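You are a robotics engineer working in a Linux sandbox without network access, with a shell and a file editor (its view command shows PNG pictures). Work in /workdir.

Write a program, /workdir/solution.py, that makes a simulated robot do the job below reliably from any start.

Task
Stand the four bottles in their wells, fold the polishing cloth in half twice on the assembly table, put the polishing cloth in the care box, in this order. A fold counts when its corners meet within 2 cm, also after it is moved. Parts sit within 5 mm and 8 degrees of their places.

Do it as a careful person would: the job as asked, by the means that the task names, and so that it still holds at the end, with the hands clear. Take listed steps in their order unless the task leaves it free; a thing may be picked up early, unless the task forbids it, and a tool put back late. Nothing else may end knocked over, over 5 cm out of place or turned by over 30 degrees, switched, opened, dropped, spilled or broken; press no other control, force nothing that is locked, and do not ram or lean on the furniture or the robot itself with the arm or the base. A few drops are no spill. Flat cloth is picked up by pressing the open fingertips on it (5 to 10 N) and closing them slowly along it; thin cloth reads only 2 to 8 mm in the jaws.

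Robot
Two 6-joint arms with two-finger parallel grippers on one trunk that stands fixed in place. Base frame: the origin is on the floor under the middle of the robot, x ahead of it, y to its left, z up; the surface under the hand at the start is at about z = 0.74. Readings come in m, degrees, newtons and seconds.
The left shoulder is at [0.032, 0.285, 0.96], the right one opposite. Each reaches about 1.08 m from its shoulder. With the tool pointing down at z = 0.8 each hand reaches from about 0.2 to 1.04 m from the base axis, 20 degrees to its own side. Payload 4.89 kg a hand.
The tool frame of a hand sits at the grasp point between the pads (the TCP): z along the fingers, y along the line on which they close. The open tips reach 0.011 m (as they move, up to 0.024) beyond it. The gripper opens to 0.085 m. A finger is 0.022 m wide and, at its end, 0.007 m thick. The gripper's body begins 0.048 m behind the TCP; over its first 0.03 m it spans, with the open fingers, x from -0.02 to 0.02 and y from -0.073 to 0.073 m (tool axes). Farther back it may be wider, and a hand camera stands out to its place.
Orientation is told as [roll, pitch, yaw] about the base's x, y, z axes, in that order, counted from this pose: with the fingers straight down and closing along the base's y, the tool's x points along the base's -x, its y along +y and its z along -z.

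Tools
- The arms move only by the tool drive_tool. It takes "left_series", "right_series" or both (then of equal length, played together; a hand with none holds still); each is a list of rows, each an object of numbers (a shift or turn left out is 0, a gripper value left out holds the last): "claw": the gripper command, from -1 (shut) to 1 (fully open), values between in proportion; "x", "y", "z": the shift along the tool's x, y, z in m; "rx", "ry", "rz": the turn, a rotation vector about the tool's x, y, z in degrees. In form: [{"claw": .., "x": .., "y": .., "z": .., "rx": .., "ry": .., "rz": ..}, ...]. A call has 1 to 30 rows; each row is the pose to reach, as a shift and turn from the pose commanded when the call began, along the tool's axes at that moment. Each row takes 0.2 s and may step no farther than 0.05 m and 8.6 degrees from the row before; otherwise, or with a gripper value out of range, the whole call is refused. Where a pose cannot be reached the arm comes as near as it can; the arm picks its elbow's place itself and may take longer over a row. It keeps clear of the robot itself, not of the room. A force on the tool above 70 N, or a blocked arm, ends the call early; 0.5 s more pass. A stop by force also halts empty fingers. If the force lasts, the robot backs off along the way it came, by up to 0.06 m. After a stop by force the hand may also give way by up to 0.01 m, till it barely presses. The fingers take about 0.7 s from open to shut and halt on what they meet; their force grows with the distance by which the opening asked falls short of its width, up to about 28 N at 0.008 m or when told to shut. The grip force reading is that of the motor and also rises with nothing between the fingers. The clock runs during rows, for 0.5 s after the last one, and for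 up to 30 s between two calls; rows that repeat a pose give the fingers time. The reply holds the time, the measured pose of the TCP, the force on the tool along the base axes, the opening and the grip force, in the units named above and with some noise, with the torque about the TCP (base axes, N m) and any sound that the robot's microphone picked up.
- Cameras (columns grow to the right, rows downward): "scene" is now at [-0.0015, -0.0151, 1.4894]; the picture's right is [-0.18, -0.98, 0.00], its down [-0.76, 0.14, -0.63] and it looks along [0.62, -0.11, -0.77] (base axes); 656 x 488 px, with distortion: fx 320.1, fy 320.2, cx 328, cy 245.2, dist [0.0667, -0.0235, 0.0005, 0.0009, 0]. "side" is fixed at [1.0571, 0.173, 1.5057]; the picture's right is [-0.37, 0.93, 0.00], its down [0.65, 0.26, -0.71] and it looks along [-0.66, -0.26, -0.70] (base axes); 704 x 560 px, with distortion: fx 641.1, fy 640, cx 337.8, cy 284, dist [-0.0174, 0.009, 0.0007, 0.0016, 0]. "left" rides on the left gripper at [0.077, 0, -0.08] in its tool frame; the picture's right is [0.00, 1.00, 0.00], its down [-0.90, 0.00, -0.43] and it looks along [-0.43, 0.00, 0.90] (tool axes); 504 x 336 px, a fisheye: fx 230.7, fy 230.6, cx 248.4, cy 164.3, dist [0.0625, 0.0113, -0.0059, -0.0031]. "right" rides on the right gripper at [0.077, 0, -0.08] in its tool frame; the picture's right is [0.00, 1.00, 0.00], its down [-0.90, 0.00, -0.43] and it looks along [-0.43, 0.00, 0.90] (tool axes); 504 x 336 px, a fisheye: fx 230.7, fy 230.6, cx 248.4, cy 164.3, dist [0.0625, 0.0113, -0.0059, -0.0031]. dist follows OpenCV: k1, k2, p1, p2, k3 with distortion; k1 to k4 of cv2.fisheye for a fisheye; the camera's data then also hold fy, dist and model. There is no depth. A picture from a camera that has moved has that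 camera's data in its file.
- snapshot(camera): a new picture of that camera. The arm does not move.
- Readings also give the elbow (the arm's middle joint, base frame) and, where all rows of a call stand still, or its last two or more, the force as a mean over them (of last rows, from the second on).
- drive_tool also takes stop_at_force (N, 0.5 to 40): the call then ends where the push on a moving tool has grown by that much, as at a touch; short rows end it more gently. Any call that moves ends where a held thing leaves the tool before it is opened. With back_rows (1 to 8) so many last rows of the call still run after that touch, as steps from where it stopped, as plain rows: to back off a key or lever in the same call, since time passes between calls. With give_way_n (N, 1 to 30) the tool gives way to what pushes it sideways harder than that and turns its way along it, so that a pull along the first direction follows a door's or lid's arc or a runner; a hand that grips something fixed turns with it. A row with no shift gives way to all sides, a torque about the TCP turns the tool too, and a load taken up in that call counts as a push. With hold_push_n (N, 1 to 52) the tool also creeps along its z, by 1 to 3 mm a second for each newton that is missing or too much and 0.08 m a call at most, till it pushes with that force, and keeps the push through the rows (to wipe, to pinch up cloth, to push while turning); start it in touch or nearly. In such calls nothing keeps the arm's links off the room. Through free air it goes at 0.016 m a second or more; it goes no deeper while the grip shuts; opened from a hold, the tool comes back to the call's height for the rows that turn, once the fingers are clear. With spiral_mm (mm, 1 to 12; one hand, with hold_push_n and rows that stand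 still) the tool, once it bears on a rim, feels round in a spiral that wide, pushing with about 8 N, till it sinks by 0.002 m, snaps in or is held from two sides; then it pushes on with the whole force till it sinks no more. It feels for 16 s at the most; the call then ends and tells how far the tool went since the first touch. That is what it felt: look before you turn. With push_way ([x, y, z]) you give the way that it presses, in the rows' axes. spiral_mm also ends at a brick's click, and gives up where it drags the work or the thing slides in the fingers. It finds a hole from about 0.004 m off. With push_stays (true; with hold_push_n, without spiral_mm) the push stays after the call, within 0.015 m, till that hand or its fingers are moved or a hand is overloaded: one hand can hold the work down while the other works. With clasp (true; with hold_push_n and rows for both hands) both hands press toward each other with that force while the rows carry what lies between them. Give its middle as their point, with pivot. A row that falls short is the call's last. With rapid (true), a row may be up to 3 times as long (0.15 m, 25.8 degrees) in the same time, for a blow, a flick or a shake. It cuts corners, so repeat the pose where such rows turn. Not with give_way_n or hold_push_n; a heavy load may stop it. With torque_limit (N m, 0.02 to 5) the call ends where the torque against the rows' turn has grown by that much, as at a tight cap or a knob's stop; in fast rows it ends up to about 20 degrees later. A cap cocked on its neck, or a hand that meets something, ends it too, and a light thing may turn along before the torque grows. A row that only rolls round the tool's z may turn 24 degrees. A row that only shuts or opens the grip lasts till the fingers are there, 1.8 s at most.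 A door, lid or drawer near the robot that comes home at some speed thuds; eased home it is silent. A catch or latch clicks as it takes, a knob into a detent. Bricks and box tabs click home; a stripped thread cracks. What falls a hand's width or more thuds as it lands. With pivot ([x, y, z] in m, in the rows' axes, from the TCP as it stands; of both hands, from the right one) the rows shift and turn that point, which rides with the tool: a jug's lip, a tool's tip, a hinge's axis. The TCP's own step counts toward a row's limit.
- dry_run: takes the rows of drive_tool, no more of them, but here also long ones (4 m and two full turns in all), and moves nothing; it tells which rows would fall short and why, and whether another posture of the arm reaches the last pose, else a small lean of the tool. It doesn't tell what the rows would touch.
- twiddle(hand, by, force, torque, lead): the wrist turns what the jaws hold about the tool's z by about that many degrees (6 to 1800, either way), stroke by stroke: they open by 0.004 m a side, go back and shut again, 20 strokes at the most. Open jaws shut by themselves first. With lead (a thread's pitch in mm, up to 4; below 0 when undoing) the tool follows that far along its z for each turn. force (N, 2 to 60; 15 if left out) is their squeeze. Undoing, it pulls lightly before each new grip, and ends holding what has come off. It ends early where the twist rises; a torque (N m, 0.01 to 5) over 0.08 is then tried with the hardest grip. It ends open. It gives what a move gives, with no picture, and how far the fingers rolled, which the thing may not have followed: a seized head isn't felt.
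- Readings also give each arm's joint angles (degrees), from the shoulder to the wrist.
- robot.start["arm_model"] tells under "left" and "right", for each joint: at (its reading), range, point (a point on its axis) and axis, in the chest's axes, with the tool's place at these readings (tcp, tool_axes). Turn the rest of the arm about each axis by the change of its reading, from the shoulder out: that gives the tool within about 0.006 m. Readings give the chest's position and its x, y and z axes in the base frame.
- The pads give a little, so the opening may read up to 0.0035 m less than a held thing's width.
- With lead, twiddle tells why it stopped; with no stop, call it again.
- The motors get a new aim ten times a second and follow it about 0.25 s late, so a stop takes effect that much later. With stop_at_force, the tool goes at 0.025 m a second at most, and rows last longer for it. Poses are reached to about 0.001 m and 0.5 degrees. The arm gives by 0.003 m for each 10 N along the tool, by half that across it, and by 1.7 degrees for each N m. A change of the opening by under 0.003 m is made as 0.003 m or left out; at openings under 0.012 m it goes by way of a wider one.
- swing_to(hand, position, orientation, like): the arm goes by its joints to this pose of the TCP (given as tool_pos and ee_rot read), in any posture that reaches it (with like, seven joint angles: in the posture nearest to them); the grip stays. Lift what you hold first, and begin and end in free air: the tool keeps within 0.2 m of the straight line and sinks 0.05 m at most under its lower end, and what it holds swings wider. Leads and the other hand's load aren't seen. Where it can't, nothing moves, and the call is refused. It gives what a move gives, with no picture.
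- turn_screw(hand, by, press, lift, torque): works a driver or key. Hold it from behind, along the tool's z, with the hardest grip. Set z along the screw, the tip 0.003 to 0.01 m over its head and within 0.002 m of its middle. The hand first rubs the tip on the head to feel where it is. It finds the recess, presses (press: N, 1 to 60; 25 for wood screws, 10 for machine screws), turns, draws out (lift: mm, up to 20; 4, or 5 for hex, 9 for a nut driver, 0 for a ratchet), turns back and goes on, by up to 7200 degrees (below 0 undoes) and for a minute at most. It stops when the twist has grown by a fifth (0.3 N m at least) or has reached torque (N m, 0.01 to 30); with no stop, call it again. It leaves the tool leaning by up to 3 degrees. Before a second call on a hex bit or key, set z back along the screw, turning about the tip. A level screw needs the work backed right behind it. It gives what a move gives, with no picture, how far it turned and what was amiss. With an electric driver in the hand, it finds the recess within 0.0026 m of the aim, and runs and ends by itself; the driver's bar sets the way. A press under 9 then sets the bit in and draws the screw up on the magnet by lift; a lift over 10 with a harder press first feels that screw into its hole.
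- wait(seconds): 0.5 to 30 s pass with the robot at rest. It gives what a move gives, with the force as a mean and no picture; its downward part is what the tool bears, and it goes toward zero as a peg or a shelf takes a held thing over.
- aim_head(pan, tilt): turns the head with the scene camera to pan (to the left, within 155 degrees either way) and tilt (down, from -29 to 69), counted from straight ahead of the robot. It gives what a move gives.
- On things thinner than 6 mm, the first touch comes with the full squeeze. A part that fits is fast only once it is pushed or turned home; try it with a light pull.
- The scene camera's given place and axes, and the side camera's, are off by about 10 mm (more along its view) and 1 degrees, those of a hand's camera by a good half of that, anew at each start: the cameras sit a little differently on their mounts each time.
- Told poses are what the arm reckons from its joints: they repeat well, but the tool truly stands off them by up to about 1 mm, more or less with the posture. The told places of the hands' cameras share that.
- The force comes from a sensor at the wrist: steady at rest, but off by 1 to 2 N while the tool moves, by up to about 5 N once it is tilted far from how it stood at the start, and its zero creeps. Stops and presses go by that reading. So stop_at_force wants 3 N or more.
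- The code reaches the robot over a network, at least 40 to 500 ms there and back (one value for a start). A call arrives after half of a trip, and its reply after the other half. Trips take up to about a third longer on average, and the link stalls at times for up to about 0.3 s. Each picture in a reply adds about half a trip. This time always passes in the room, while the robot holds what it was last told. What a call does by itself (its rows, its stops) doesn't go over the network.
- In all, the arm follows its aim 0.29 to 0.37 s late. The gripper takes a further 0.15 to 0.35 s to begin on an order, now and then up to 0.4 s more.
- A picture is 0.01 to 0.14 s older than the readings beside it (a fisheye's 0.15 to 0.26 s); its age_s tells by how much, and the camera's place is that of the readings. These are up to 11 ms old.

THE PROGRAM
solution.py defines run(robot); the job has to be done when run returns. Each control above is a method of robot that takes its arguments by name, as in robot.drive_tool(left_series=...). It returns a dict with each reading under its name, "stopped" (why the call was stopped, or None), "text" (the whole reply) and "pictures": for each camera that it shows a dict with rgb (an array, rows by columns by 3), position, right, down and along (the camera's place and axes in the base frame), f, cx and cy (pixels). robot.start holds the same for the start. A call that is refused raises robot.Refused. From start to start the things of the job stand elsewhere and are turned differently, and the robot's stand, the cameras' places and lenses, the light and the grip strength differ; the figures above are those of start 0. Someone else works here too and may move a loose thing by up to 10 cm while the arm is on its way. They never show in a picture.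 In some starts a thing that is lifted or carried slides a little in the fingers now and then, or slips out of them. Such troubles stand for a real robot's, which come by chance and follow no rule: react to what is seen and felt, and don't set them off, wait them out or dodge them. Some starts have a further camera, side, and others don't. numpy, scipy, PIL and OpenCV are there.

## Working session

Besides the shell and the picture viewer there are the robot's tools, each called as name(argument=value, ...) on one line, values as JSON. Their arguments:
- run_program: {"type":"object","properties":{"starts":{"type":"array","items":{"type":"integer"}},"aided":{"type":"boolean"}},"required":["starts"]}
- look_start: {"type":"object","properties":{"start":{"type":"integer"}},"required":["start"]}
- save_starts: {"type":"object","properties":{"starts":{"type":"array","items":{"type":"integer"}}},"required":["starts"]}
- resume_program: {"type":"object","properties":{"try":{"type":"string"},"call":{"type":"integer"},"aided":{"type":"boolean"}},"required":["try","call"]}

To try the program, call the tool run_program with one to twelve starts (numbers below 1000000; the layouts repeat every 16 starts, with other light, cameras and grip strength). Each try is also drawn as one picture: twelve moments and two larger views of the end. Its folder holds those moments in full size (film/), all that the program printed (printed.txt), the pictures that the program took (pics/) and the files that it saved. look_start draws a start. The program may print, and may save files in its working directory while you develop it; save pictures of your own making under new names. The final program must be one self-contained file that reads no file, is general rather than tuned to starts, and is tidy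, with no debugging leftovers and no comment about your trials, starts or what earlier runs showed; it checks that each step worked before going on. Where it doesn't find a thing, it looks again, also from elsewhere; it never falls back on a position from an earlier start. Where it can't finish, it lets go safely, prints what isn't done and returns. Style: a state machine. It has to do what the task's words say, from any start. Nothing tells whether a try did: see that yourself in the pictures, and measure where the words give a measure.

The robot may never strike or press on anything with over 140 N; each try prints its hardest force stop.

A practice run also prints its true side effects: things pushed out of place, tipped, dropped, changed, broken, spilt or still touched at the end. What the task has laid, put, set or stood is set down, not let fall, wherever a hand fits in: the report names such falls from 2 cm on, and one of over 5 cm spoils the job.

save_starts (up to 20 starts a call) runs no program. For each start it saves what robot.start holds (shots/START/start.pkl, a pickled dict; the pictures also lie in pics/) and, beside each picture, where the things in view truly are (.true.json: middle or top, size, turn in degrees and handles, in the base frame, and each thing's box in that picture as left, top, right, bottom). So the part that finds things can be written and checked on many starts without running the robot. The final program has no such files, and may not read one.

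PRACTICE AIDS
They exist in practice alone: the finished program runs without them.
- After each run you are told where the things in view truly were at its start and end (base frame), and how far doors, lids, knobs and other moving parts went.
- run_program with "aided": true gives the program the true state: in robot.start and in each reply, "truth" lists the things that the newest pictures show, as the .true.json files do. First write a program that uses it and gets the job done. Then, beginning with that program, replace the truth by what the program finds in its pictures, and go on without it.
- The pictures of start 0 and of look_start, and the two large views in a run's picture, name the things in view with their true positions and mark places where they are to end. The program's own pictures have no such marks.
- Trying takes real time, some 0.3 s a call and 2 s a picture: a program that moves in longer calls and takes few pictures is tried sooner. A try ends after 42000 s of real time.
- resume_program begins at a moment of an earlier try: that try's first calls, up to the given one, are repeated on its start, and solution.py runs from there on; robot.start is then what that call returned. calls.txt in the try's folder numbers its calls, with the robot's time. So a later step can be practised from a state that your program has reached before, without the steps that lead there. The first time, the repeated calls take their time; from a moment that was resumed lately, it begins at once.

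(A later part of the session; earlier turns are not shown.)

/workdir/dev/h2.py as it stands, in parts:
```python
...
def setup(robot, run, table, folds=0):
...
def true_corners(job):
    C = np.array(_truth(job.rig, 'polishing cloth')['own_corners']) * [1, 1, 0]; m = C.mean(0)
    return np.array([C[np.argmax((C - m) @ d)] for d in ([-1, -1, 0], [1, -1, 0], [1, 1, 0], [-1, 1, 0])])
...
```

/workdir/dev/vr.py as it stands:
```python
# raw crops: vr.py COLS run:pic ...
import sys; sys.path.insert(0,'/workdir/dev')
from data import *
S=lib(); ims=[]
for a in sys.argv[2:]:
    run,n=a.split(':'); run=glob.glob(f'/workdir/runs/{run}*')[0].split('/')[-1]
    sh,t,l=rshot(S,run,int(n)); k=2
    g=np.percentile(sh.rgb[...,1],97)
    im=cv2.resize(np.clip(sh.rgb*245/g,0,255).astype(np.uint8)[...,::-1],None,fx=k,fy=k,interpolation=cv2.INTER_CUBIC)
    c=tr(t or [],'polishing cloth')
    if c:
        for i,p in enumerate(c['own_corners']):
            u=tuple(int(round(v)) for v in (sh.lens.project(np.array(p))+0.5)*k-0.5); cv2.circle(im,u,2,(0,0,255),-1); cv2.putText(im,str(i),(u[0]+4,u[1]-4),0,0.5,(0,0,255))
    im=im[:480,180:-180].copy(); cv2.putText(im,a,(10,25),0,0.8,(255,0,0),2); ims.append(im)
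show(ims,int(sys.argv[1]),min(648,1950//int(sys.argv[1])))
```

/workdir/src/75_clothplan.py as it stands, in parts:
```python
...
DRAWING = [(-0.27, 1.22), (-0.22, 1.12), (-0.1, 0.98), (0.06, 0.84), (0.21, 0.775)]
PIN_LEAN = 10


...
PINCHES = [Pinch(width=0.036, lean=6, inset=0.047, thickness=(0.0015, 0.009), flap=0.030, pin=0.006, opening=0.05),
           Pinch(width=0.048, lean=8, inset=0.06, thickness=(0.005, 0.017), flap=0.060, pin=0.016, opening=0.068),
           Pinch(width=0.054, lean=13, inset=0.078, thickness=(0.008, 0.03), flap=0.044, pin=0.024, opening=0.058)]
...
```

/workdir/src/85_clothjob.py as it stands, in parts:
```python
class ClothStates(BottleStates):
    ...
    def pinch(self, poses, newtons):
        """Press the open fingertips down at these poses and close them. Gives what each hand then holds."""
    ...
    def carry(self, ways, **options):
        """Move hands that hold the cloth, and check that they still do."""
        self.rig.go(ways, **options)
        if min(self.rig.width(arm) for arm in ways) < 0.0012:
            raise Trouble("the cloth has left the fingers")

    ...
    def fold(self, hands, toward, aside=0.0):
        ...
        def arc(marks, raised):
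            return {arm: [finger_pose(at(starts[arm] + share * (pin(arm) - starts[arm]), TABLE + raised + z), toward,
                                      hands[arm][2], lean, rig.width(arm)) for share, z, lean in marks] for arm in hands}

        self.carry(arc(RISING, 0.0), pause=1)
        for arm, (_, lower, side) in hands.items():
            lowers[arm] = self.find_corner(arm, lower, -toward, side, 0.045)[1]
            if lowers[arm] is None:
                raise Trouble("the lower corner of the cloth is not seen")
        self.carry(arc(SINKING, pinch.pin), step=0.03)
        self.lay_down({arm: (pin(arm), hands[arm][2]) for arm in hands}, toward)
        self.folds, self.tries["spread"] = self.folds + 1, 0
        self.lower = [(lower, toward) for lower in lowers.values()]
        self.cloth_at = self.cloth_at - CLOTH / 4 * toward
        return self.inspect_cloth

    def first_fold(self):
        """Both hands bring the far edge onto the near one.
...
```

View /workdir/view/m.png

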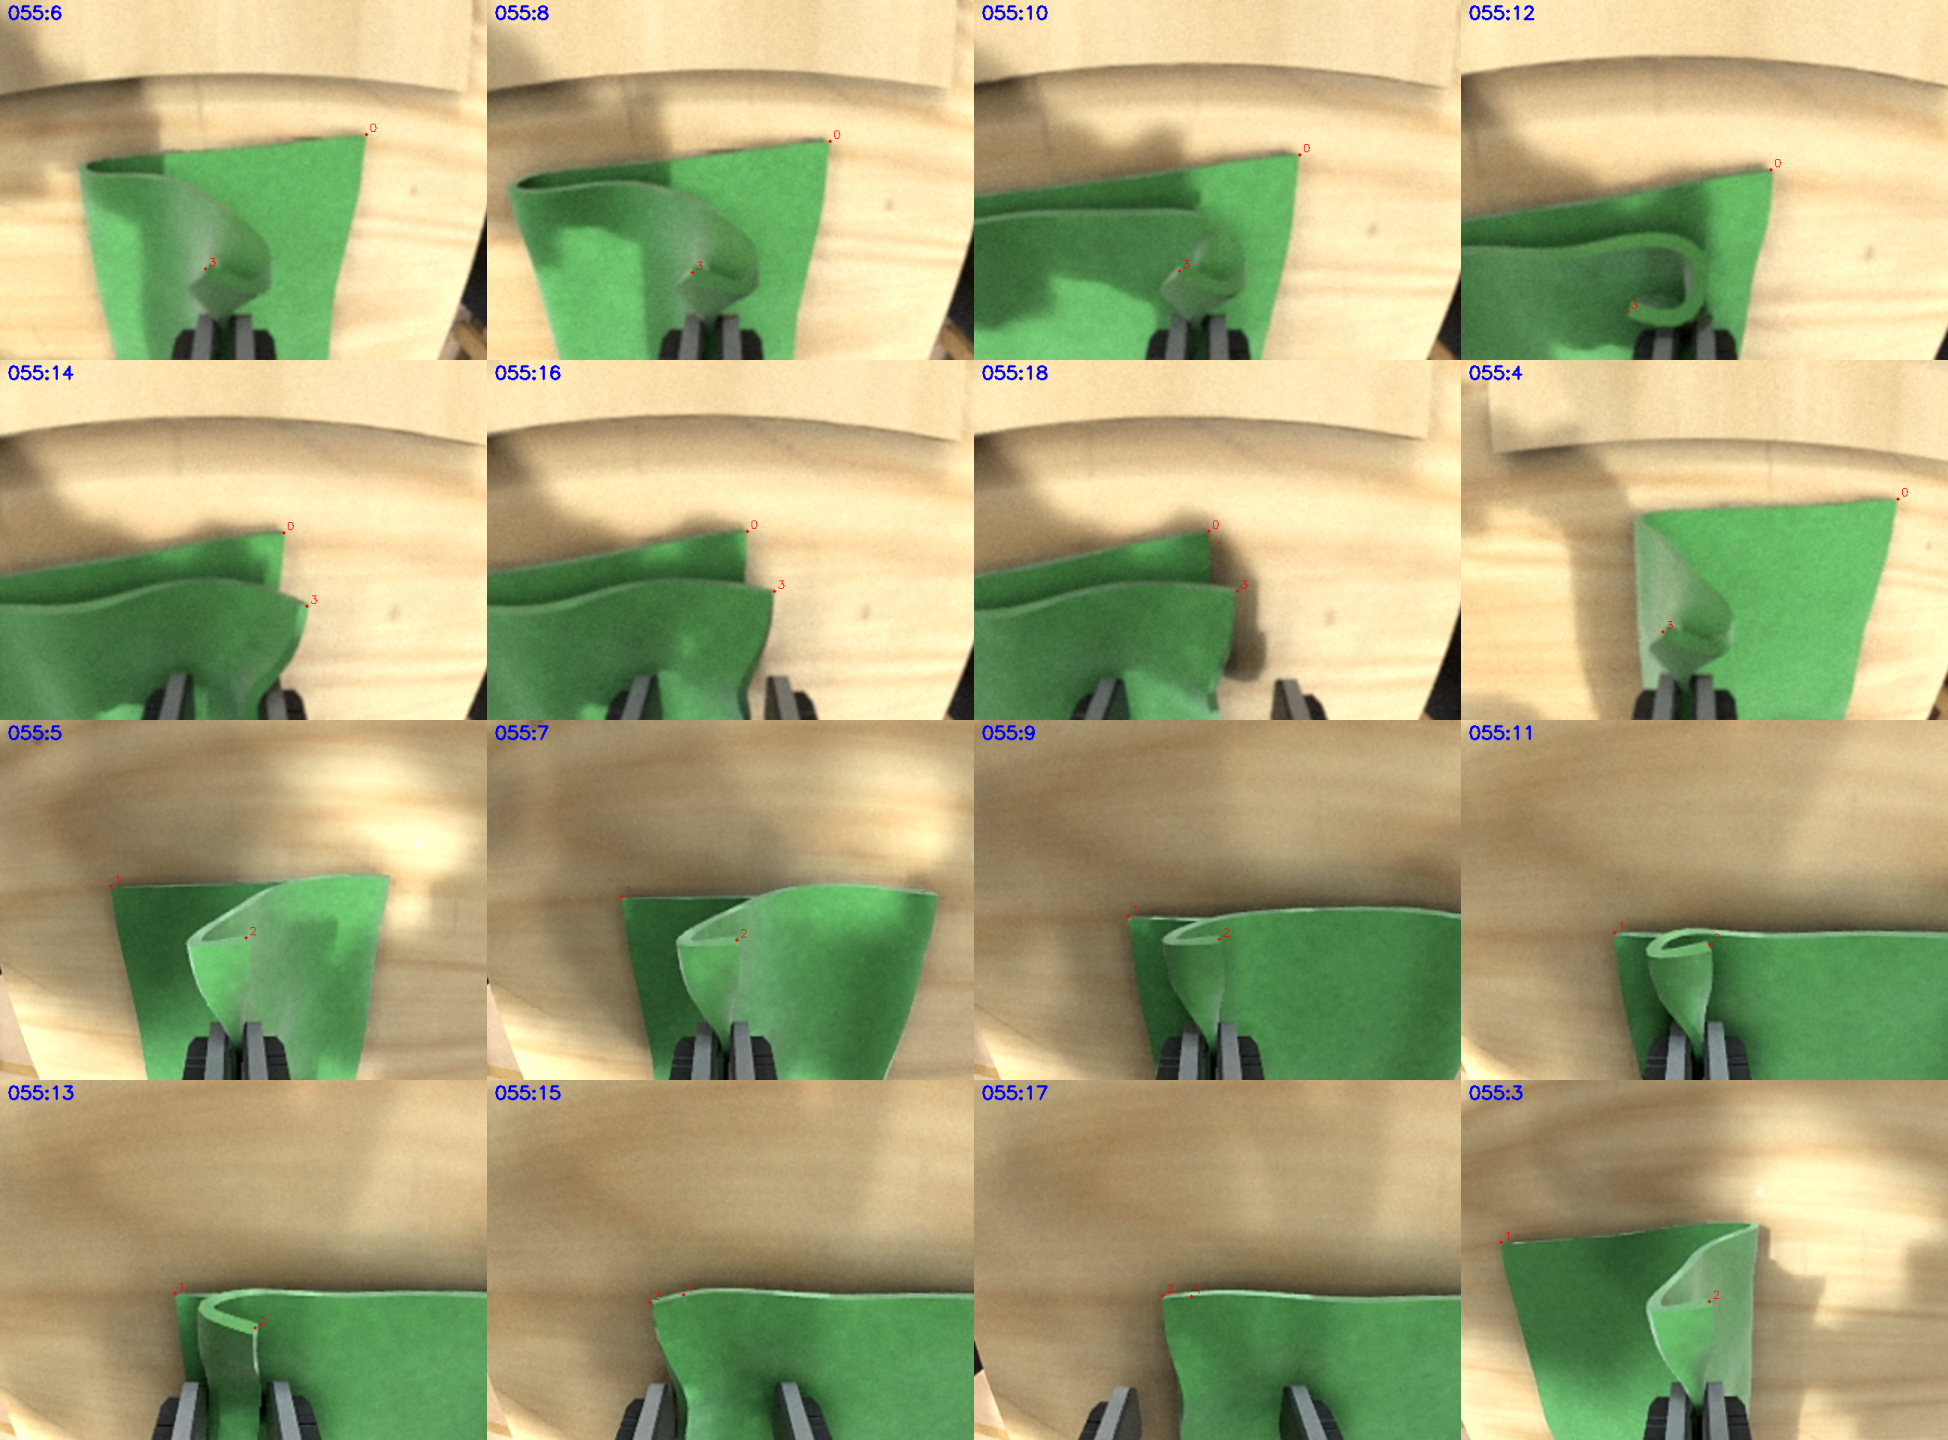

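```bash
cd /workdir && python3 - <<'E'
p='src/85_clothjob.py'; s=open(p).read()
s=s.replace('self.carry(arc(SINKING, pinch.pin), step=0.03)','self.carry(arc(SINKING, pinch.pin), step=SINK_STEP)')
open(p,'w').write(s)
p='src/75_clothplan.py'; s=open(p).read()
s=s.replace('PIN_LEAN = 10\n','PIN_LEAN, SINK_STEP = 10, 0.012\n')
open(p,'w').write(s)
E
cat >> dev/h2.py <<'E'
def fold1(robot, run, table, shift=0.0):
    job = setup(robot, run, table); job.corners = true_corners(job); PINCHES[0].inset += shift; job.first_fold(); return job
E
cat > dev/queue/j2a.q <<'E'
SINKING=[(0.73,0.09,6),(0.835,0.06,6),(0.935,0.026,8)]
def PROG(robot): fold1(robot, '054_start37', (0.66, -0.29))
E
cat > dev/queue/j2b.q <<'E'
SINKING=[(0.68,0.09,6),(0.79,0.06,6),(0.915,0.026,8)]
def PROG(robot): fold1(robot, '054_start37', (0.66, -0.29))
E
dev/build.sh dev/hooks.py dev/nobottles.py dev/h2.py
```

```text
2286 solution.py
```

resume_program(try="054_start37", call=103, aided=true)

```text
start 37: the program ran to its end; ended at 206 s after 14 calls; force stops 0; side effects: none; picture: runs/056_start37/film.png
truly, at the start (base frame, m): sealer bottle middle [0.434, -0.258, 0.806], turned 2.0 degrees; cleaner bottle middle [0.578, -0.313, 0.814], turned 144.0 degrees; polish bottle middle [0.372, -0.281, 0.799], turned -151.0 degrees; filler bottle middle [0.444, -0.324, 0.793], turned 63.0 degrees; polishing cloth middle [0.466, -0.031, 0.765], its own corners [[0.543, 0.027, 0.744], [0.476, -0.054, 0.742], [0.394, 0.066, 0.744], [0.55, -0.104, 0.751]], 20% lying open; assembly table top [0.66, -0.29, 0.74], turned -90.0 degrees; care box top [0.434, -0.485, 0.756], turned -90.0 degrees; care box middle [0.47, -0.485, 0.774], turned -90.0 degrees; care kit board middle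 [0.47, -0.43, 0.746], turned -90.0 degrees
truly, at the end (base frame, m): sealer bottle middle [0.586, -0.403, 0.81], turned 32.0 degrees; cleaner bottle middle [0.586, -0.462, 0.818], turned 163.0 degrees; polish bottle middle [0.587, -0.521, 0.803], turned -151.0 degrees; filler bottle middle [0.587, -0.571, 0.797], turned 93.0 degrees; polishing cloth middle [0.449, -0.048, 0.746], its own corners [[0.375, -0.221, 0.743], [0.367, 0.101, 0.743], [0.367, 0.109, 0.751], [0.387, -0.199, 0.755]], 52% lying open; assembly table top [0.66, -0.29, 0.74], turned -90.0 degrees; care box top [0.434, -0.485, 0.756], turned -90.0 degrees; care kit board middle [0.47, -0.43, 0.746], turned -90.0 degrees; care box middle [0.47, -0.485, 0.774], turned -90.0 degrees; tile kit board middle [0.48, -0.19, 0.429], turned -90.0 degrees
QUEUE j2a.q 20:43:10
[    6 real, t 180.8, call 1, pic 0] first_fold 
      play {} l(666 63 37)F(-0.2 -0.5 0.5)w36.5 r(668 -163 38)F(-0.2 -0.4 0.0)w36.0 
      play {} l(667 63 25)F(0.1 0.8 8.2)w36.8 r(668 -163 25)F(-1.0 -1.2 7.9)w36.5 
      play {} l(667 62 27)F(-3.0 -1.6 10.1)w4.0 r(668 -163 27)F(-3.1 0.6 9.8)w3.2 
    pinch call 7 pic 2 l(667 62 27)F(-3.0 -1.6 10.1)w4.0 r(668 -163 27)F(-3.1 0.6 9.8)w3.2 CLOTH (372 -217 3) (374 103 3) (677 102 14) (678 -196 13) open 0.96 top 0.761
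    carry call 8 pic 2 l(529 63 140)F(0.2 0.1 -0.2)w4.0 r(532 -164 141)F(0.1 -0.4 -0.3)w2.9 CLOTH (372 -217 3) (374 103 3) (533 107 124) (533 -201 127) open 0.58 top 0.873
    carry call 11 pic 4 l(421 66 56)F(0.2 -0.1 0.3)w4.0 r(424 -160 56)F(-0.2 -0.7 0.0)w2.9 CLOTH (372 -217 3) (374 103 3) (424 111 39) (425 -198 42) open 0.53 top 0.787
    carry call 12 pic 4 l(406 66 32)F(1.7 -0.2 3.9)w4.0 r(410 -160 32)F(2.1 -0.4 7.9)w2.9 CLOTH (374 -220 3) (369 102 3) (409 110 17) (400 -196 21) open 0.51 top 0.770
  ==  c2-c1 [0. 8. 8.] c3-c0 [12. 22. 12.] max 25 CLOTH (375 -221 3) (367 101 3) (367 109 11) (387 -199 15) open 0.52 top 0.757
    lower [array([374., 103.]), array([ 374., -216.])]
END 20:48:58
```

resume_program(try="054_start37", call=103, aided=true)

```text
start 37: the program ran to its end; ended at 205 s after 14 calls; force stops 0; side effects: none; picture: runs/057_start37/film.png
truly, at the start (base frame, m): sealer bottle middle [0.434, -0.258, 0.806], turned 2.0 degrees; cleaner bottle middle [0.578, -0.313, 0.814], turned 144.0 degrees; polish bottle middle [0.372, -0.281, 0.799], turned -151.0 degrees; filler bottle middle [0.444, -0.324, 0.793], turned 63.0 degrees; polishing cloth middle [0.466, -0.031, 0.765], its own corners [[0.543, 0.027, 0.744], [0.476, -0.054, 0.742], [0.394, 0.066, 0.744], [0.55, -0.104, 0.751]], 20% lying open; assembly table top [0.66, -0.29, 0.74], turned -90.0 degrees; care box top [0.434, -0.485, 0.756], turned -90.0 degrees; care box middle [0.47, -0.485, 0.774], turned -90.0 degrees; care kit board middle [0.47, -0.43, 0.746], turned -90.0 degrees
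truly, at the end (base frame, m): sealer bottle middle [0.586, -0.403, 0.81], turned 32.0 degrees; cleaner bottle middle [0.586, -0.462, 0.818], turned 163.0 degrees; polish bottle middle [0.587, -0.521, 0.803], turned -151.0 degrees; filler bottle middle [0.587, -0.571, 0.797], turned 93.0 degrees; polishing cloth middle [0.447, -0.046, 0.746], its own corners [[0.367, -0.217, 0.743], [0.364, 0.103, 0.743], [0.367, 0.11, 0.751], [0.388, -0.198, 0.754]], 53% lying open; assembly table top [0.66, -0.29, 0.74], turned -90.0 degrees; care box top [0.434, -0.485, 0.756], turned -90.0 degrees; care kit board middle [0.47, -0.43, 0.746], turned -90.0 degrees; care box middle [0.47, -0.485, 0.774], turned -90.0 degrees; tile kit board middle [0.48, -0.19, 0.429], turned -90.0 degrees
QUEUE j2b.q 20:49:46
[    6 real, t 180.8, call 1, pic 0] first_fold 
      play {} l(666 63 37)F(-0.2 -0.5 0.5)w36.5 r(668 -163 38)F(-0.2 -0.4 0.0)w36.0 
      play {} l(667 63 25)F(0.1 0.8 8.2)w36.8 r(668 -163 25)F(-1.0 -1.2 7.9)w36.5 
      play {} l(667 62 27)F(-3.0 -1.6 10.1)w4.0 r(668 -163 27)F(-3.1 0.6 9.8)w3.2 
    pinch call 7 pic 2 l(667 62 27)F(-3.0 -1.6 10.1)w4.0 r(668 -163 27)F(-3.1 0.6 9.8)w3.2 CLOTH (372 -217 3) (374 103 3) (677 102 14) (678 -196 13) open 0.96 top 0.761
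    carry call 8 pic 2 l(529 63 141)F(-0.2 -0.1 0.2)w4.0 r(532 -164 141)F(-0.1 -0.5 -0.4)w2.9 CLOTH (372 -217 3) (374 103 3) (533 107 125) (533 -202 127) open 0.58 top 0.872
    carry call 11 pic 4 l(426 65 56)F(0.0 -0.3 0.1)w4.0 r(430 -161 56)F(0.0 -0.4 -0.3)w2.9 CLOTH (372 -217 3) (374 103 3) (429 110 39) (427 -199 43) open 0.53 top 0.788
    carry call 12 pic 4 l(406 66 32)F(2.1 -0.7 4.1)w4.0 r(410 -161 32)F(2.4 -0.5 7.5)w2.9 CLOTH (368 -218 3) (365 103 3) (410 109 17) (402 -197 21) open 0.53 top 0.772
  ==  c2-c1 [3. 7. 8.] c3-c0 [21. 19. 11.] max 28 CLOTH (367 -217 3) (364 103 3) (367 110 11) (388 -198 14) open 0.53 top 0.760
    lower [array([374., 103.]), array([ 374., -216.])]
END 20:55:11
```

```bash
cd /workdir && ls runs/056_start37 runs/056_start37/film; python3 dev/vr.py 4 056:2 056:4 056:1 056:3
```

```text
runs/056_start37:
calls.txt
film
film.png
p001_left.pkl
p002_right.pkl
p003_left.pkl
p004_right.pkl
pics
printed.txt
solution.py

runs/056_start37/film:
00_179s.png
01_179s.png
02_190s.png
03_190s.png
04_190s.png
05_190s.png
06_204s.png
07_204s.png
08_204s.png
09_204s.png
10_206s.png
11_206s.png
```

View /workdir/runs/056_start37/film.png

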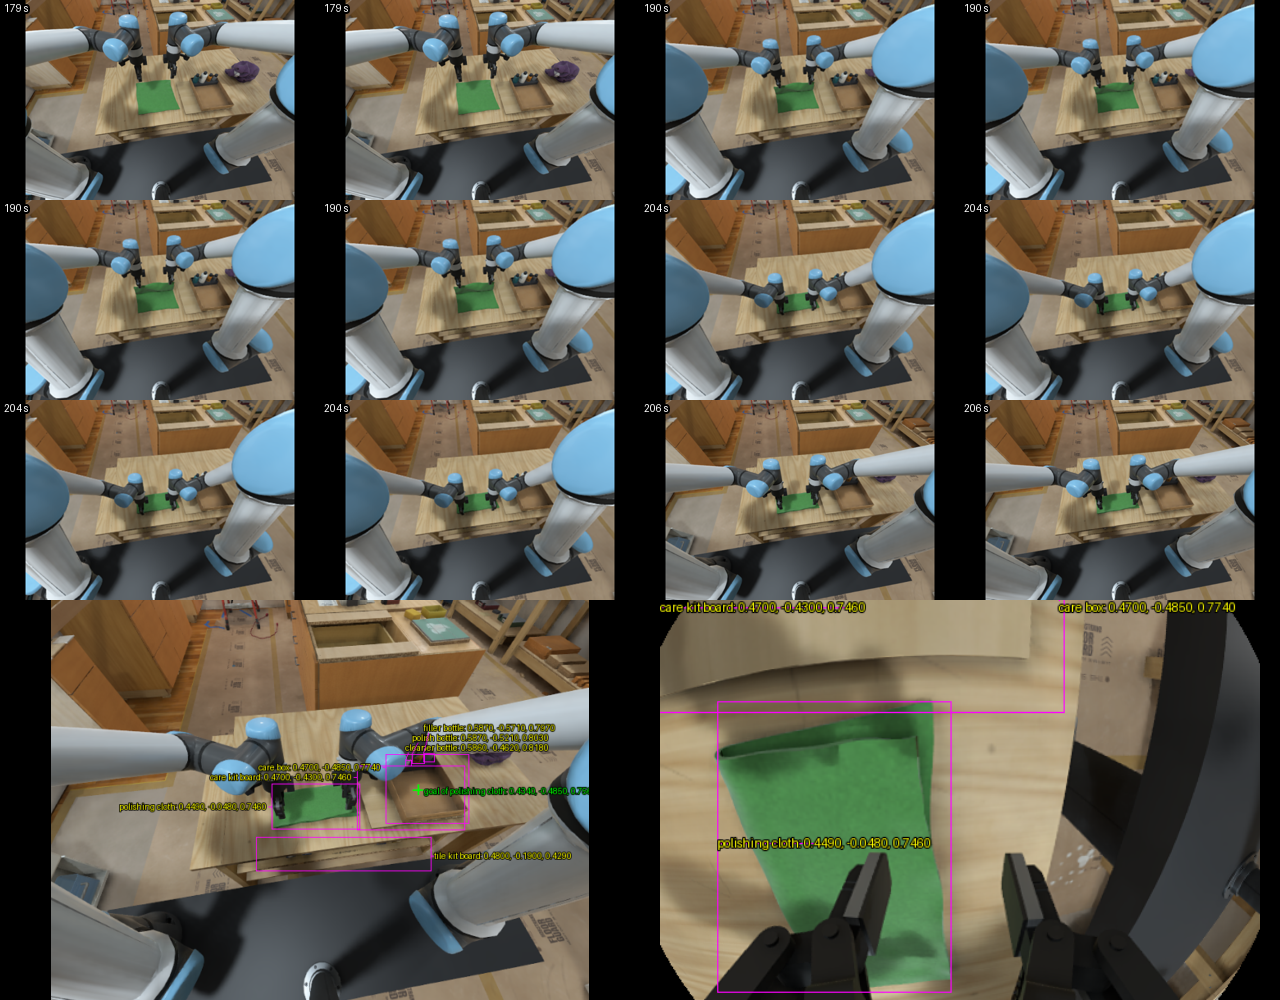

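View /workdir/view/m.png

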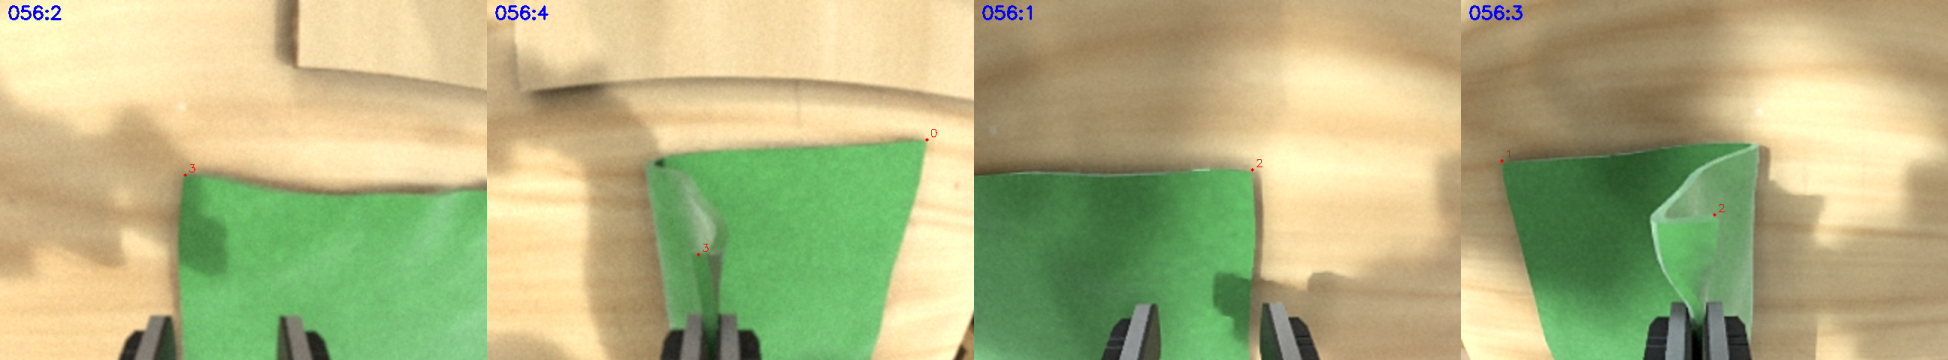

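```bash
cd /workdir; ls; wc -l src/*.py dev/*.py; ls runs | tail -8; cat dev/build.sh; ls dev/queue 2>/dev/null
```

```text
dev
pics
runs
shots
solution.py
src
start0
view
   157 src/10_geometry.py
   117 src/20_gripper.py
    71 src/30_shot.py
   353 src/40_bottles.py
   187 src/50_box.py
   108 src/55_cloth.py
   164 src/60_motion.py
   182 src/70_plan.py
   126 src/75_clothplan.py
   288 src/80_job.py
   325 src/85_clothjob.py
    73 src/99_run.py
    90 dev/base.py
    41 dev/data.py
    32 dev/e1.py
    16 dev/e10.py
     6 dev/e11.py
    14 dev/e12.py
    25 dev/e13.py
    22 dev/e14.py
    22 dev/e15.py
   189 dev/e3.py
    17 dev/exp1.py
    21 dev/exp10.py
    32 dev/exp11.py
    17 dev/exp12.py
    11 dev/exp2.py
    20 dev/exp3.py
     8 dev/exp4.py
    18 dev/exp5.py
    28 dev/exp6.py
    18 dev/exp7.py
    19 dev/exp8.py
    23 dev/exp9.py
    67 dev/fingerba.py
    33 dev/h2.py
    16 dev/harness.py
    78 dev/hooks.py
    14 dev/mont.py
     2 dev/nobottles.py
    10 dev/p.py
  2030 dev/sol_015.py
     2 dev/st0.py
    15 dev/t_bottles.py
    10 dev/t_cloth0.py
     7 dev/t_cloth1.py
    18 dev/t_cloth2.py
    11 dev/t_cloth3.py
    11 dev/t_held.py
    12 dev/t_ob.py
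    19 dev/t_plan.py
    20 dev/t_reach.py
    21 dev/t_room.py
    12 dev/vc.py
    19 dev/views.py
    15 dev/vr.py
    14 dev/vw.py
    15 dev/vz.py
    47 dev/wellba.py
  5358 total
052_start0
053_start0
054_start34
054_start37
054_start44
055_start37
056_start37
057_start37
#!/bin/bash
# usage: build.sh [extra files appended]
cd /workdir; for f in src/*.py; do cat $f; echo; echo; done | python3 -c "import sys; sys.stdout.write(sys.stdin.read().rstrip()+'\n')" > solution.py
for f in "$@"; do cat $f >> solution.py; done
python3 -B -c "import solution"; wc -l solution.py
f1a.q.done
f1b.q.done
f2a.q.done
f2b.q.done
g1a.q.done
g1b.q.done
g2a.q.done
g2b.q.done
h1a.q.done
h1b.q.done
h1c.q.done
h1d.q.done
h2a.q.done
h2b.q.done
i1.q.done
j1.q.done
j2a.q.done
j2b.q.done
```

```bash
cd /workdir; cat src/00* src/10_geometry.py src/20_gripper.py src/30_shot.py 2>/dev/null
```

```text
import collections
import functools
import math

import cv2
import numpy as np
from scipy import ndimage
from scipy.optimize import least_squares
from scipy.spatial.transform import Rotation

TABLE = 0.74
UP = np.array([0.0, 0.0, 1.0])
TOOL_DOWN = np.diag([-1.0, 1.0, -1.0])
OPEN = 0.085


# ---------------------------------------------------------------- geometry

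def unit(v):
    v = np.asarray(v, float)
    return v / max(np.linalg.norm(v), 1e-12)


def at(xy, z):
    return np.array([xy[0], xy[1], z], float)


def heading(degrees):
    return np.array([math.cos(math.radians(degrees)), math.sin(math.radians(degrees)), 0.0])


def bearing(v):
    return math.degrees(math.atan2(v[1], v[0]))


def wrap(degrees):
    return (degrees + 180.0) % 360.0 - 180.0


def turn(axis, degrees):
    return Rotation.from_rotvec(unit(axis) * math.radians(degrees)).as_matrix()


def turn_onto(a, b):
    """The least turn that takes the direction a to the direction b."""
    return turn(np.cross(a, b) + 1e-12, angle(a, b))


def angle(a, b):
    return math.degrees(math.acos(np.clip(unit(a) @ unit(b), -1.0, 1.0)))


def angle_between_frames(a, b):
    return math.degrees(Rotation.from_matrix(a.T @ b).magnitude())


def rpy(roll=0.0, pitch=0.0, yaw=0.0):
    return Rotation.from_euler("xyz", [roll, pitch, yaw], degrees=True).as_matrix() @ TOOL_DOWN


def to_rpy(frame):
    return Rotation.from_matrix(frame @ TOOL_DOWN).as_euler("xyz", degrees=True)


def frame_about(z):
    """Right-handed axes, as columns, whose third one is z."""
    z = unit(z)
    x = unit(np.cross([0.0, 1.0, 0.0] if abs(z[1]) < 0.8 else [1.0, 0.0, 0.0], z))
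    return np.column_stack([x, np.cross(z, x), z])


def tip_reach(width):
    """How far the fingertips reach beyond the TCP at this opening."""
    return math.sqrt(0.057 ** 2 - (width / 2 - 0.006) ** 2) - 0.033


def sample(image, uv, outside=0.0):
    uv = np.asarray(uv, np.float32)
    flat = uv.reshape(-1, 2)
    rows = -(-len(flat) // 1024)
    grid = np.zeros((rows * 1024, 2), np.float32)
    grid[:len(flat)] = flat
    out = cv2.remap(image, grid.reshape(rows, 1024, 2), None, cv2.INTER_LINEAR,
                    borderValue=(outside,) * 4)
    return out.reshape((rows * 1024,) + image.shape[2:])[:len(flat)].reshape(uv.shape[:-1] + image.shape[2:])


class Lens:
    """A placed camera: where points fall in its picture, and the rays of its pixels."""

    def __init__(self, picture, fix=None):
        u, _, vt = np.linalg.svd(np.column_stack([picture["right"], picture["down"], picture["along"]]))
        self.told_axes, self.told_place = u @ vt, np.array(picture["position"], float)
        self.focal = np.array([picture["f"], picture.get("fy", picture["f"])])
        self.centre = np.array([picture["cx"], picture["cy"]])
        self.dist = np.array(picture.get("dist", np.zeros(5)), float)
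        self.fisheye = picture.get("model") == "fisheye"
        self.size = picture["rgb"].shape[1::-1]
        self.correct(np.zeros(6) if fix is None else fix)

    def correct(self, fix):
        """Apply a mount error: a shift (m) and a turn (rad) in the camera's own axes."""
        self.place = self.told_place + self.told_axes @ fix[:3]
        self.axes = self.told_axes @ Rotation.from_rotvec(fix[3:]).as_matrix()

    def _bend(self, theta):
        k, t2 = self.dist, theta * theta
        return theta * (1 + t2 * (k[0] + t2 * (k[1] + t2 * (k[2] + t2 * k[3]))))

    def project(self, points):
        c = (np.asarray(points, float) - self.place) @ self.axes
        off = np.maximum(np.hypot(c[..., 0], c[..., 1]), 1e-9)
        theta = np.arctan2(off, c[..., 2])
        limit = 1.35 if self.fisheye else 1.05
        if self.fisheye:
            radius = self._bend(np.minimum(theta, limit))
        else:
            r, k = np.tan(np.minimum(theta, limit)), self.dist
            radius = r * (1 + r * r * (k[0] + r * r * (k[1] + r * r * k[4])))
        radius = np.where(theta > limit, radius + 10 * (theta - limit) + 1, radius)
        return c[..., :2] * (radius / off)[..., None] * self.focal + self.centre

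    def rays(self, uv):
        xy = (np.asarray(uv, float) - self.centre) / self.focal
        radius = np.maximum(np.hypot(xy[..., 0], xy[..., 1]), 1e-9)
        grid = np.linspace(0, 1.35 if self.fisheye else 1.05, 400)
        if self.fisheye:
            table = self._bend(grid)
        else:
            r, k = np.tan(grid), self.dist
            table = np.maximum.accumulate(r * (1 + r * r * (k[0] + r * r * (k[1] + r * r * k[4]))))
        theta = np.interp(radius, table, grid)
        c = np.concatenate([xy * (np.sin(theta) / radius)[..., None], np.cos(theta)[..., None]], -1)
        return c @ self.axes.T

    def on_level(self, uv, z):
        d = self.rays(uv)
        return self.place + d * ((z - self.place[2]) / np.minimum(d[..., 2], -0.02))[..., None]


class Grid:
    """A level map: rows run along the base's x, columns along its y."""

    def __init__(self, centre, half, cell):
        half = np.broadcast_to(half, 2)
        self.origin, self.cell = np.asarray(centre[:2], float) - half, cell
        self.shape = tuple(int(round(2 * h / cell)) + 1 for h in half)

    def points(self, z):
        i, j = np.indices(self.shape)
        return np.stack([self.origin[0] + i * self.cell, self.origin[1] + j * self.cell, np.full(self.shape, z)], -1)

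    def xy(self, uv):
        return self.origin + np.asarray(uv, float)[..., ::-1] * self.cell

    def uv(self, xy):
        return ((np.asarray(xy, float)[..., :2] - self.origin) / self.cell)[..., ::-1]
# ---------------------------------------------------------------- the gripper and its camera

# Edges of one half of the open gripper's outline as its own camera sees it (tool frame, mm).
OUTLINE = np.array([
    [[10.6, 48.0, 9.3], [10.6, 43.5, 9.0]], [[9.0, 42.35, 10.7], [-9.0, 42.4, 10.4]],
    [[-10.3, 42.6, 7.0], [-10.25, 42.6, -22.0]], [[12.9, 70.1, -68.4], [12.7, 73.3, -43.8]],
    [[7.85, 65.1, -32.5], [8.1, 60.0, -30.85]], [[11.15, 13.8, -48.25], [11.15, 7.8, -48.25]],
    [[11.1, 6.2, -48.65], [11.0, 0.8, -50.05]]]) / 1000
CAMERA_AT = np.array([0.0768, 0.0, -0.0806])
CAMERA_AXES = np.array([[0.0, -0.9025, -0.4307], [1.0, 0.0, 0.0], [0.0, -0.4307, 0.9025]])
MIRROR = np.array([1.0, -1.0, 1.0])


def in_tool_frame(picture):
    """The same picture, with its camera placed in the tool's own frame."""
    return dict(picture, position=CAMERA_AT, right=CAMERA_AXES[:, 0], down=CAMERA_AXES[:, 1],
                along=CAMERA_AXES[:, 2])


def calibrate_mount(picture):
    """The mount error of a hand camera, from the outline of its open fingers; None if that isn't seen."""
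    lens = Lens(in_tool_frame(picture))
    red = picture["rgb"][..., 0].astype(np.float32)
    share = np.linspace(0, 1, 10)[None, :, None]
    half = (OUTLINE[:, :1] * (1 - share) + OUTLINE[:, 1:] * share).reshape(-1, 3)
    along = np.repeat(OUTLINE[:, 1] - OUTLINE[:, 0], 10, axis=0)
    points, along = np.vstack([half, half * MIRROR]), np.vstack([along, -along * MIRROR])

    def outward():
        uv = lens.project(points)
        t = lens.project(points + 0.01 * along) - uv
        return uv, t[:, ::-1] * [-1, 1] / np.linalg.norm(t, axis=1)[:, None]

    uv, normal = outward()
    steps = np.arange(-0.018, 0.0181, 0.001)
    shifts = np.stack(np.meshgrid(steps, steps, steps[::2]), -1).reshape(-1, 3)
    moved = lens.project(points[None] - (shifts @ lens.axes.T)[:, None])
    soft = cv2.GaussianBlur(red, (0, 0), 1.5)
    contrast = sample(soft, moved + 3 * normal, np.nan) - sample(soft, moved - 3 * normal, np.nan)
    fix = np.r_[shifts[np.nan_to_num(np.clip(contrast, -40, 60)).sum(1).argmax()], 0, 0, 0]
    spread = np.array([0.009] * 3 + [0.018] * 3)
    for span in (5, 3, 2):
        lens.correct(fix)
        uv, normal = outward()
        offset, strength = find_edges(red, uv, normal, span)
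        good = strength > 2
        edge = uv + offset[:, None] * normal

        def misfit(x):
            lens.correct(x)
            return np.r_[((lens.project(points) - edge) * normal).sum(1)[good], x / spread]

        fit = least_squares(misfit, fix, loss="soft_l1", f_scale=0.4, x_scale=0.001)
        fix = fit.x
    return fix if good.sum() > 55 and np.median(np.abs(fit.fun)) < 0.35 else None


def find_edges(image, uv, normal, span):
    """Where, within span pixels along each normal, the image rises most steeply, and how steeply."""
    offsets = np.arange(-span - 1, span + 1.01, 0.25)
    profile = sample(image, uv[:, None] + offsets[None, :, None] * normal[:, None], np.nan)
    slope = ndimage.gaussian_filter1d(profile, 3, order=1, mode="nearest")
    whole = np.isfinite(slope).all(1)
    slope = np.nan_to_num(slope)
    best, rows = slope.argmax(1), np.arange(len(uv))
    inner = np.clip(best, 2, len(offsets) - 3)
    a, b, c = slope[rows, inner - 1], slope[rows, inner], slope[rows, inner + 1]
    fine = np.clip(0.5 * (a - c) / np.minimum(a - 2 * b + c, -1e-9), -1, 1)
    return offsets[inner] + 0.25 * fine, np.where(whole & (best == inner), b, 0.0)


def block(x, y, z, step=1.0):
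    """Points on the faces of a box that spans the ranges x, y and z."""
    lines = [np.linspace(a, b, max(2, int(math.ceil(abs(b - a) / step)) + 1)) for a, b in (x, y, z)]
    grid = np.stack(np.meshgrid(*lines, indexing="ij"), -1)
    face = np.ones(grid.shape[:3], bool)
    face[1:-1, 1:-1, 1:-1] = False
    return grid[face]


def drum(radius, z, step=1.0, count=16):
    """Points on a cylinder about the z axis."""
    ring = radius * np.array([heading(a) for a in np.arange(count) * 360 / count])
    levels = np.linspace(z[0], z[1], max(2, int(math.ceil(abs(z[1] - z[0]) / step)) + 1))
    return np.vstack([ring + level * UP for level in levels])


def finger_parts(width, step=1.0):
    """The convex parts of both fingers at this opening, as points in the tool frame."""
    h, e = width / 2, tip_reach(width)
    knuckle = block((-0.0195, 0.0195), (h + 0.001, h + 0.013), (e - 0.052, e - 0.039), step)
    outer = block((-0.0135, 0.0135), (h + 0.019, h + 0.032), (e - 0.057, e - 0.043), step)
    hinge = block((-0.0195, 0.0195), (0.007, 0.019), (-0.09, -0.08), step)
    elbow = block((-0.0135, 0.0135), (0.055, 0.069), (-0.098, -0.086), step)
    pad = block((-0.011, 0.011), (h, h + 0.0072), (e - 0.0375, e), step)
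    back = np.vstack([block((-0.007, 0.007), (h, h + 0.011), (e - 0.012, e - 0.007), step),
                      block((-0.008, 0.008), (h, h + 0.016), (e - 0.045, e - 0.036), step)])
    parts = [pad, back, np.vstack([knuckle, outer])]
    for a, b in ((knuckle, hinge), (outer, elbow)):
        parts.append(np.vstack([a, b, (a + b.mean(0) - a.mean(0)) * 0.5 + a * 0.5]))
    return parts + [part * MIRROR for part in parts]


def palm_parts(step=1.0):
    return [block((-0.013, 0.013), (-0.015, 0.015), (-0.06, -0.048), step),
            block((-0.02, 0.02), (-0.03, 0.03), (-0.08, -0.056), step),
            block((-0.032, 0.032), (-0.032, 0.032), (-0.1, -0.078), step)]


def gripper_mask(picture, fix, width):
    """The pixels of a hand camera's picture that its own gripper may cover."""
    lens = Lens(in_tool_frame(picture), fix)
    mask = np.zeros(picture["rgb"].shape[:2], np.uint8)
    for part in finger_parts(width) + palm_parts():
        uv = np.clip(lens.project(part), -500, 1500)
        cv2.fillConvexPoly(mask, cv2.convexHull(np.round(uv).astype(np.int32)), 1)
    return cv2.dilate(mask, np.ones((5, 5), np.uint8)) > 0
# ---------------------------------------------------------------- pictures and colours

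def ramp(value, low, high):
    return np.clip((value - low) / (high - low), 0.0, 1.0)


def chroma(rgb):
    """Red and blue against green, as logarithms, and the brightness."""
    soft = cv2.GaussianBlur(rgb.astype(np.float32), (0, 0), 0.7) + 4
    return np.log(soft[..., 0] / soft[..., 1]), np.log(soft[..., 2] / soft[..., 1]), soft[..., 1]


def wood_tint(picture):
    """The commonest colour of the bright middle of a picture that looks down on the table."""
    red, blue, light = chroma(picture["rgb"])
    rows, cols = light.shape
    middle = (slice(rows // 5, rows), slice(cols // 8, -cols // 8))
    bright = light[middle] > np.percentile(light[middle], 55)
    values = np.stack([red[middle][bright], blue[middle][bright]], -1)
    tint = np.median(values, 0)
    for _ in range(5):
        tint = values[np.linalg.norm(values - tint, axis=1) < 0.06].mean(0)
    return tint


class Shot:
    """A hand camera's picture, sorted by colour; colours count from that of the table's wood."""

    def __init__(self, picture, fix, tint, width):
        self.lens = Lens(picture, fix)
        self.rgb = picture["rgb"].astype(np.float32)
        red, blue, light = chroma(picture["rgb"])
        self.red, self.blue = red - np.float32(tint[0]), blue - np.float32(tint[1])
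        rows, cols = np.indices(light.shape)
        off_axis = np.hypot(cols - self.lens.centre[0], rows - self.lens.centre[1]) / self.lens.focal[0]
        self.known = (~gripper_mask(picture, fix, width) & (off_axis < 1.12)).astype(np.float32)
        woody = (np.hypot(self.red - 0.03, self.blue + 0.02) < 0.1) & (self.known > 0)
        self.light = light / np.float32(np.percentile(light[woody], 88) if woody.sum() > 2000 else 160.0)
        self._maps = {}

    def colour(self, name):
        """How much each pixel looks like the named material, from 0 to 1."""
        if name not in self._maps:
            r, b, light = self.red, self.blue, self.light
            neutral = ramp(b, 0.07, 0.19) * ramp(r, -0.5, -0.36) * ramp(r + b, 0.3, 0.2)
            self._maps[name] = {
                "white": lambda: neutral * ramp(light, 0.38, 0.56),
                "grey": lambda: neutral * ramp(light, 0.28, 0.44) * ramp(light, 1.45, 1.25),
                "black": lambda: ramp(b, 0.04, 0.16) * ramp(r, -0.5, -0.36) * ramp(r + b, 0.42, 0.28)
                * ramp(light, 0.62, 0.42),
                "teal": lambda: ramp(r, -0.26, -0.46) * ramp(b, 0.04, 0.16),
                "orange": lambda: ramp(r - b, 0.25, 0.45) * ramp(r, 0.04, 0.12),
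                "green": lambda: ramp(r, -0.14, -0.38) * ramp(b, 0.12, 0.02),
                "slate": lambda: ramp(b, 0.12, 0.26) * ramp(r, -0.46, -0.34) * ramp(r, 0.0, -0.08)
                * ramp(light, 0.8, 0.6),
                "card": lambda: ramp(r - b, 0.06, 0.13) * ramp(r - b, 0.42, 0.3),
                "brown": lambda: ramp(np.abs(r - b - 0.06), 0.26, 0.2) * ramp(np.abs(r + b - 0.03), 0.17, 0.12),
                "wood": lambda: ramp(np.abs(r - b), 0.16, 0.11) * ramp(b, 0.12, 0.07)
                * ramp(np.abs(cv2.GaussianBlur(r + b, (0, 0), 2) + 0.02), 0.085, 0.055),
            }[name]().astype(np.float32)
        return self._maps[name]


def level_map(shots, name, grid, z, bottles=()):
    """The named colour on a level plane, averaged over the shots, and where any of them sees that plane."""
    points, value, seen = grid.points(z), 0.0, 0.0
    for shot in shots:
        known = shot.known * ~silhouette_mask(shot.lens, bottles)
        layers = sample(np.dstack([shot.colour(name) * known, known]), shot.lens.project(points))
        value, seen = value + layers[..., 0], seen + layers[..., 1]
    return (value / np.maximum(seen, 1e-3)).astype(np.float32), seen > 0.5
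```

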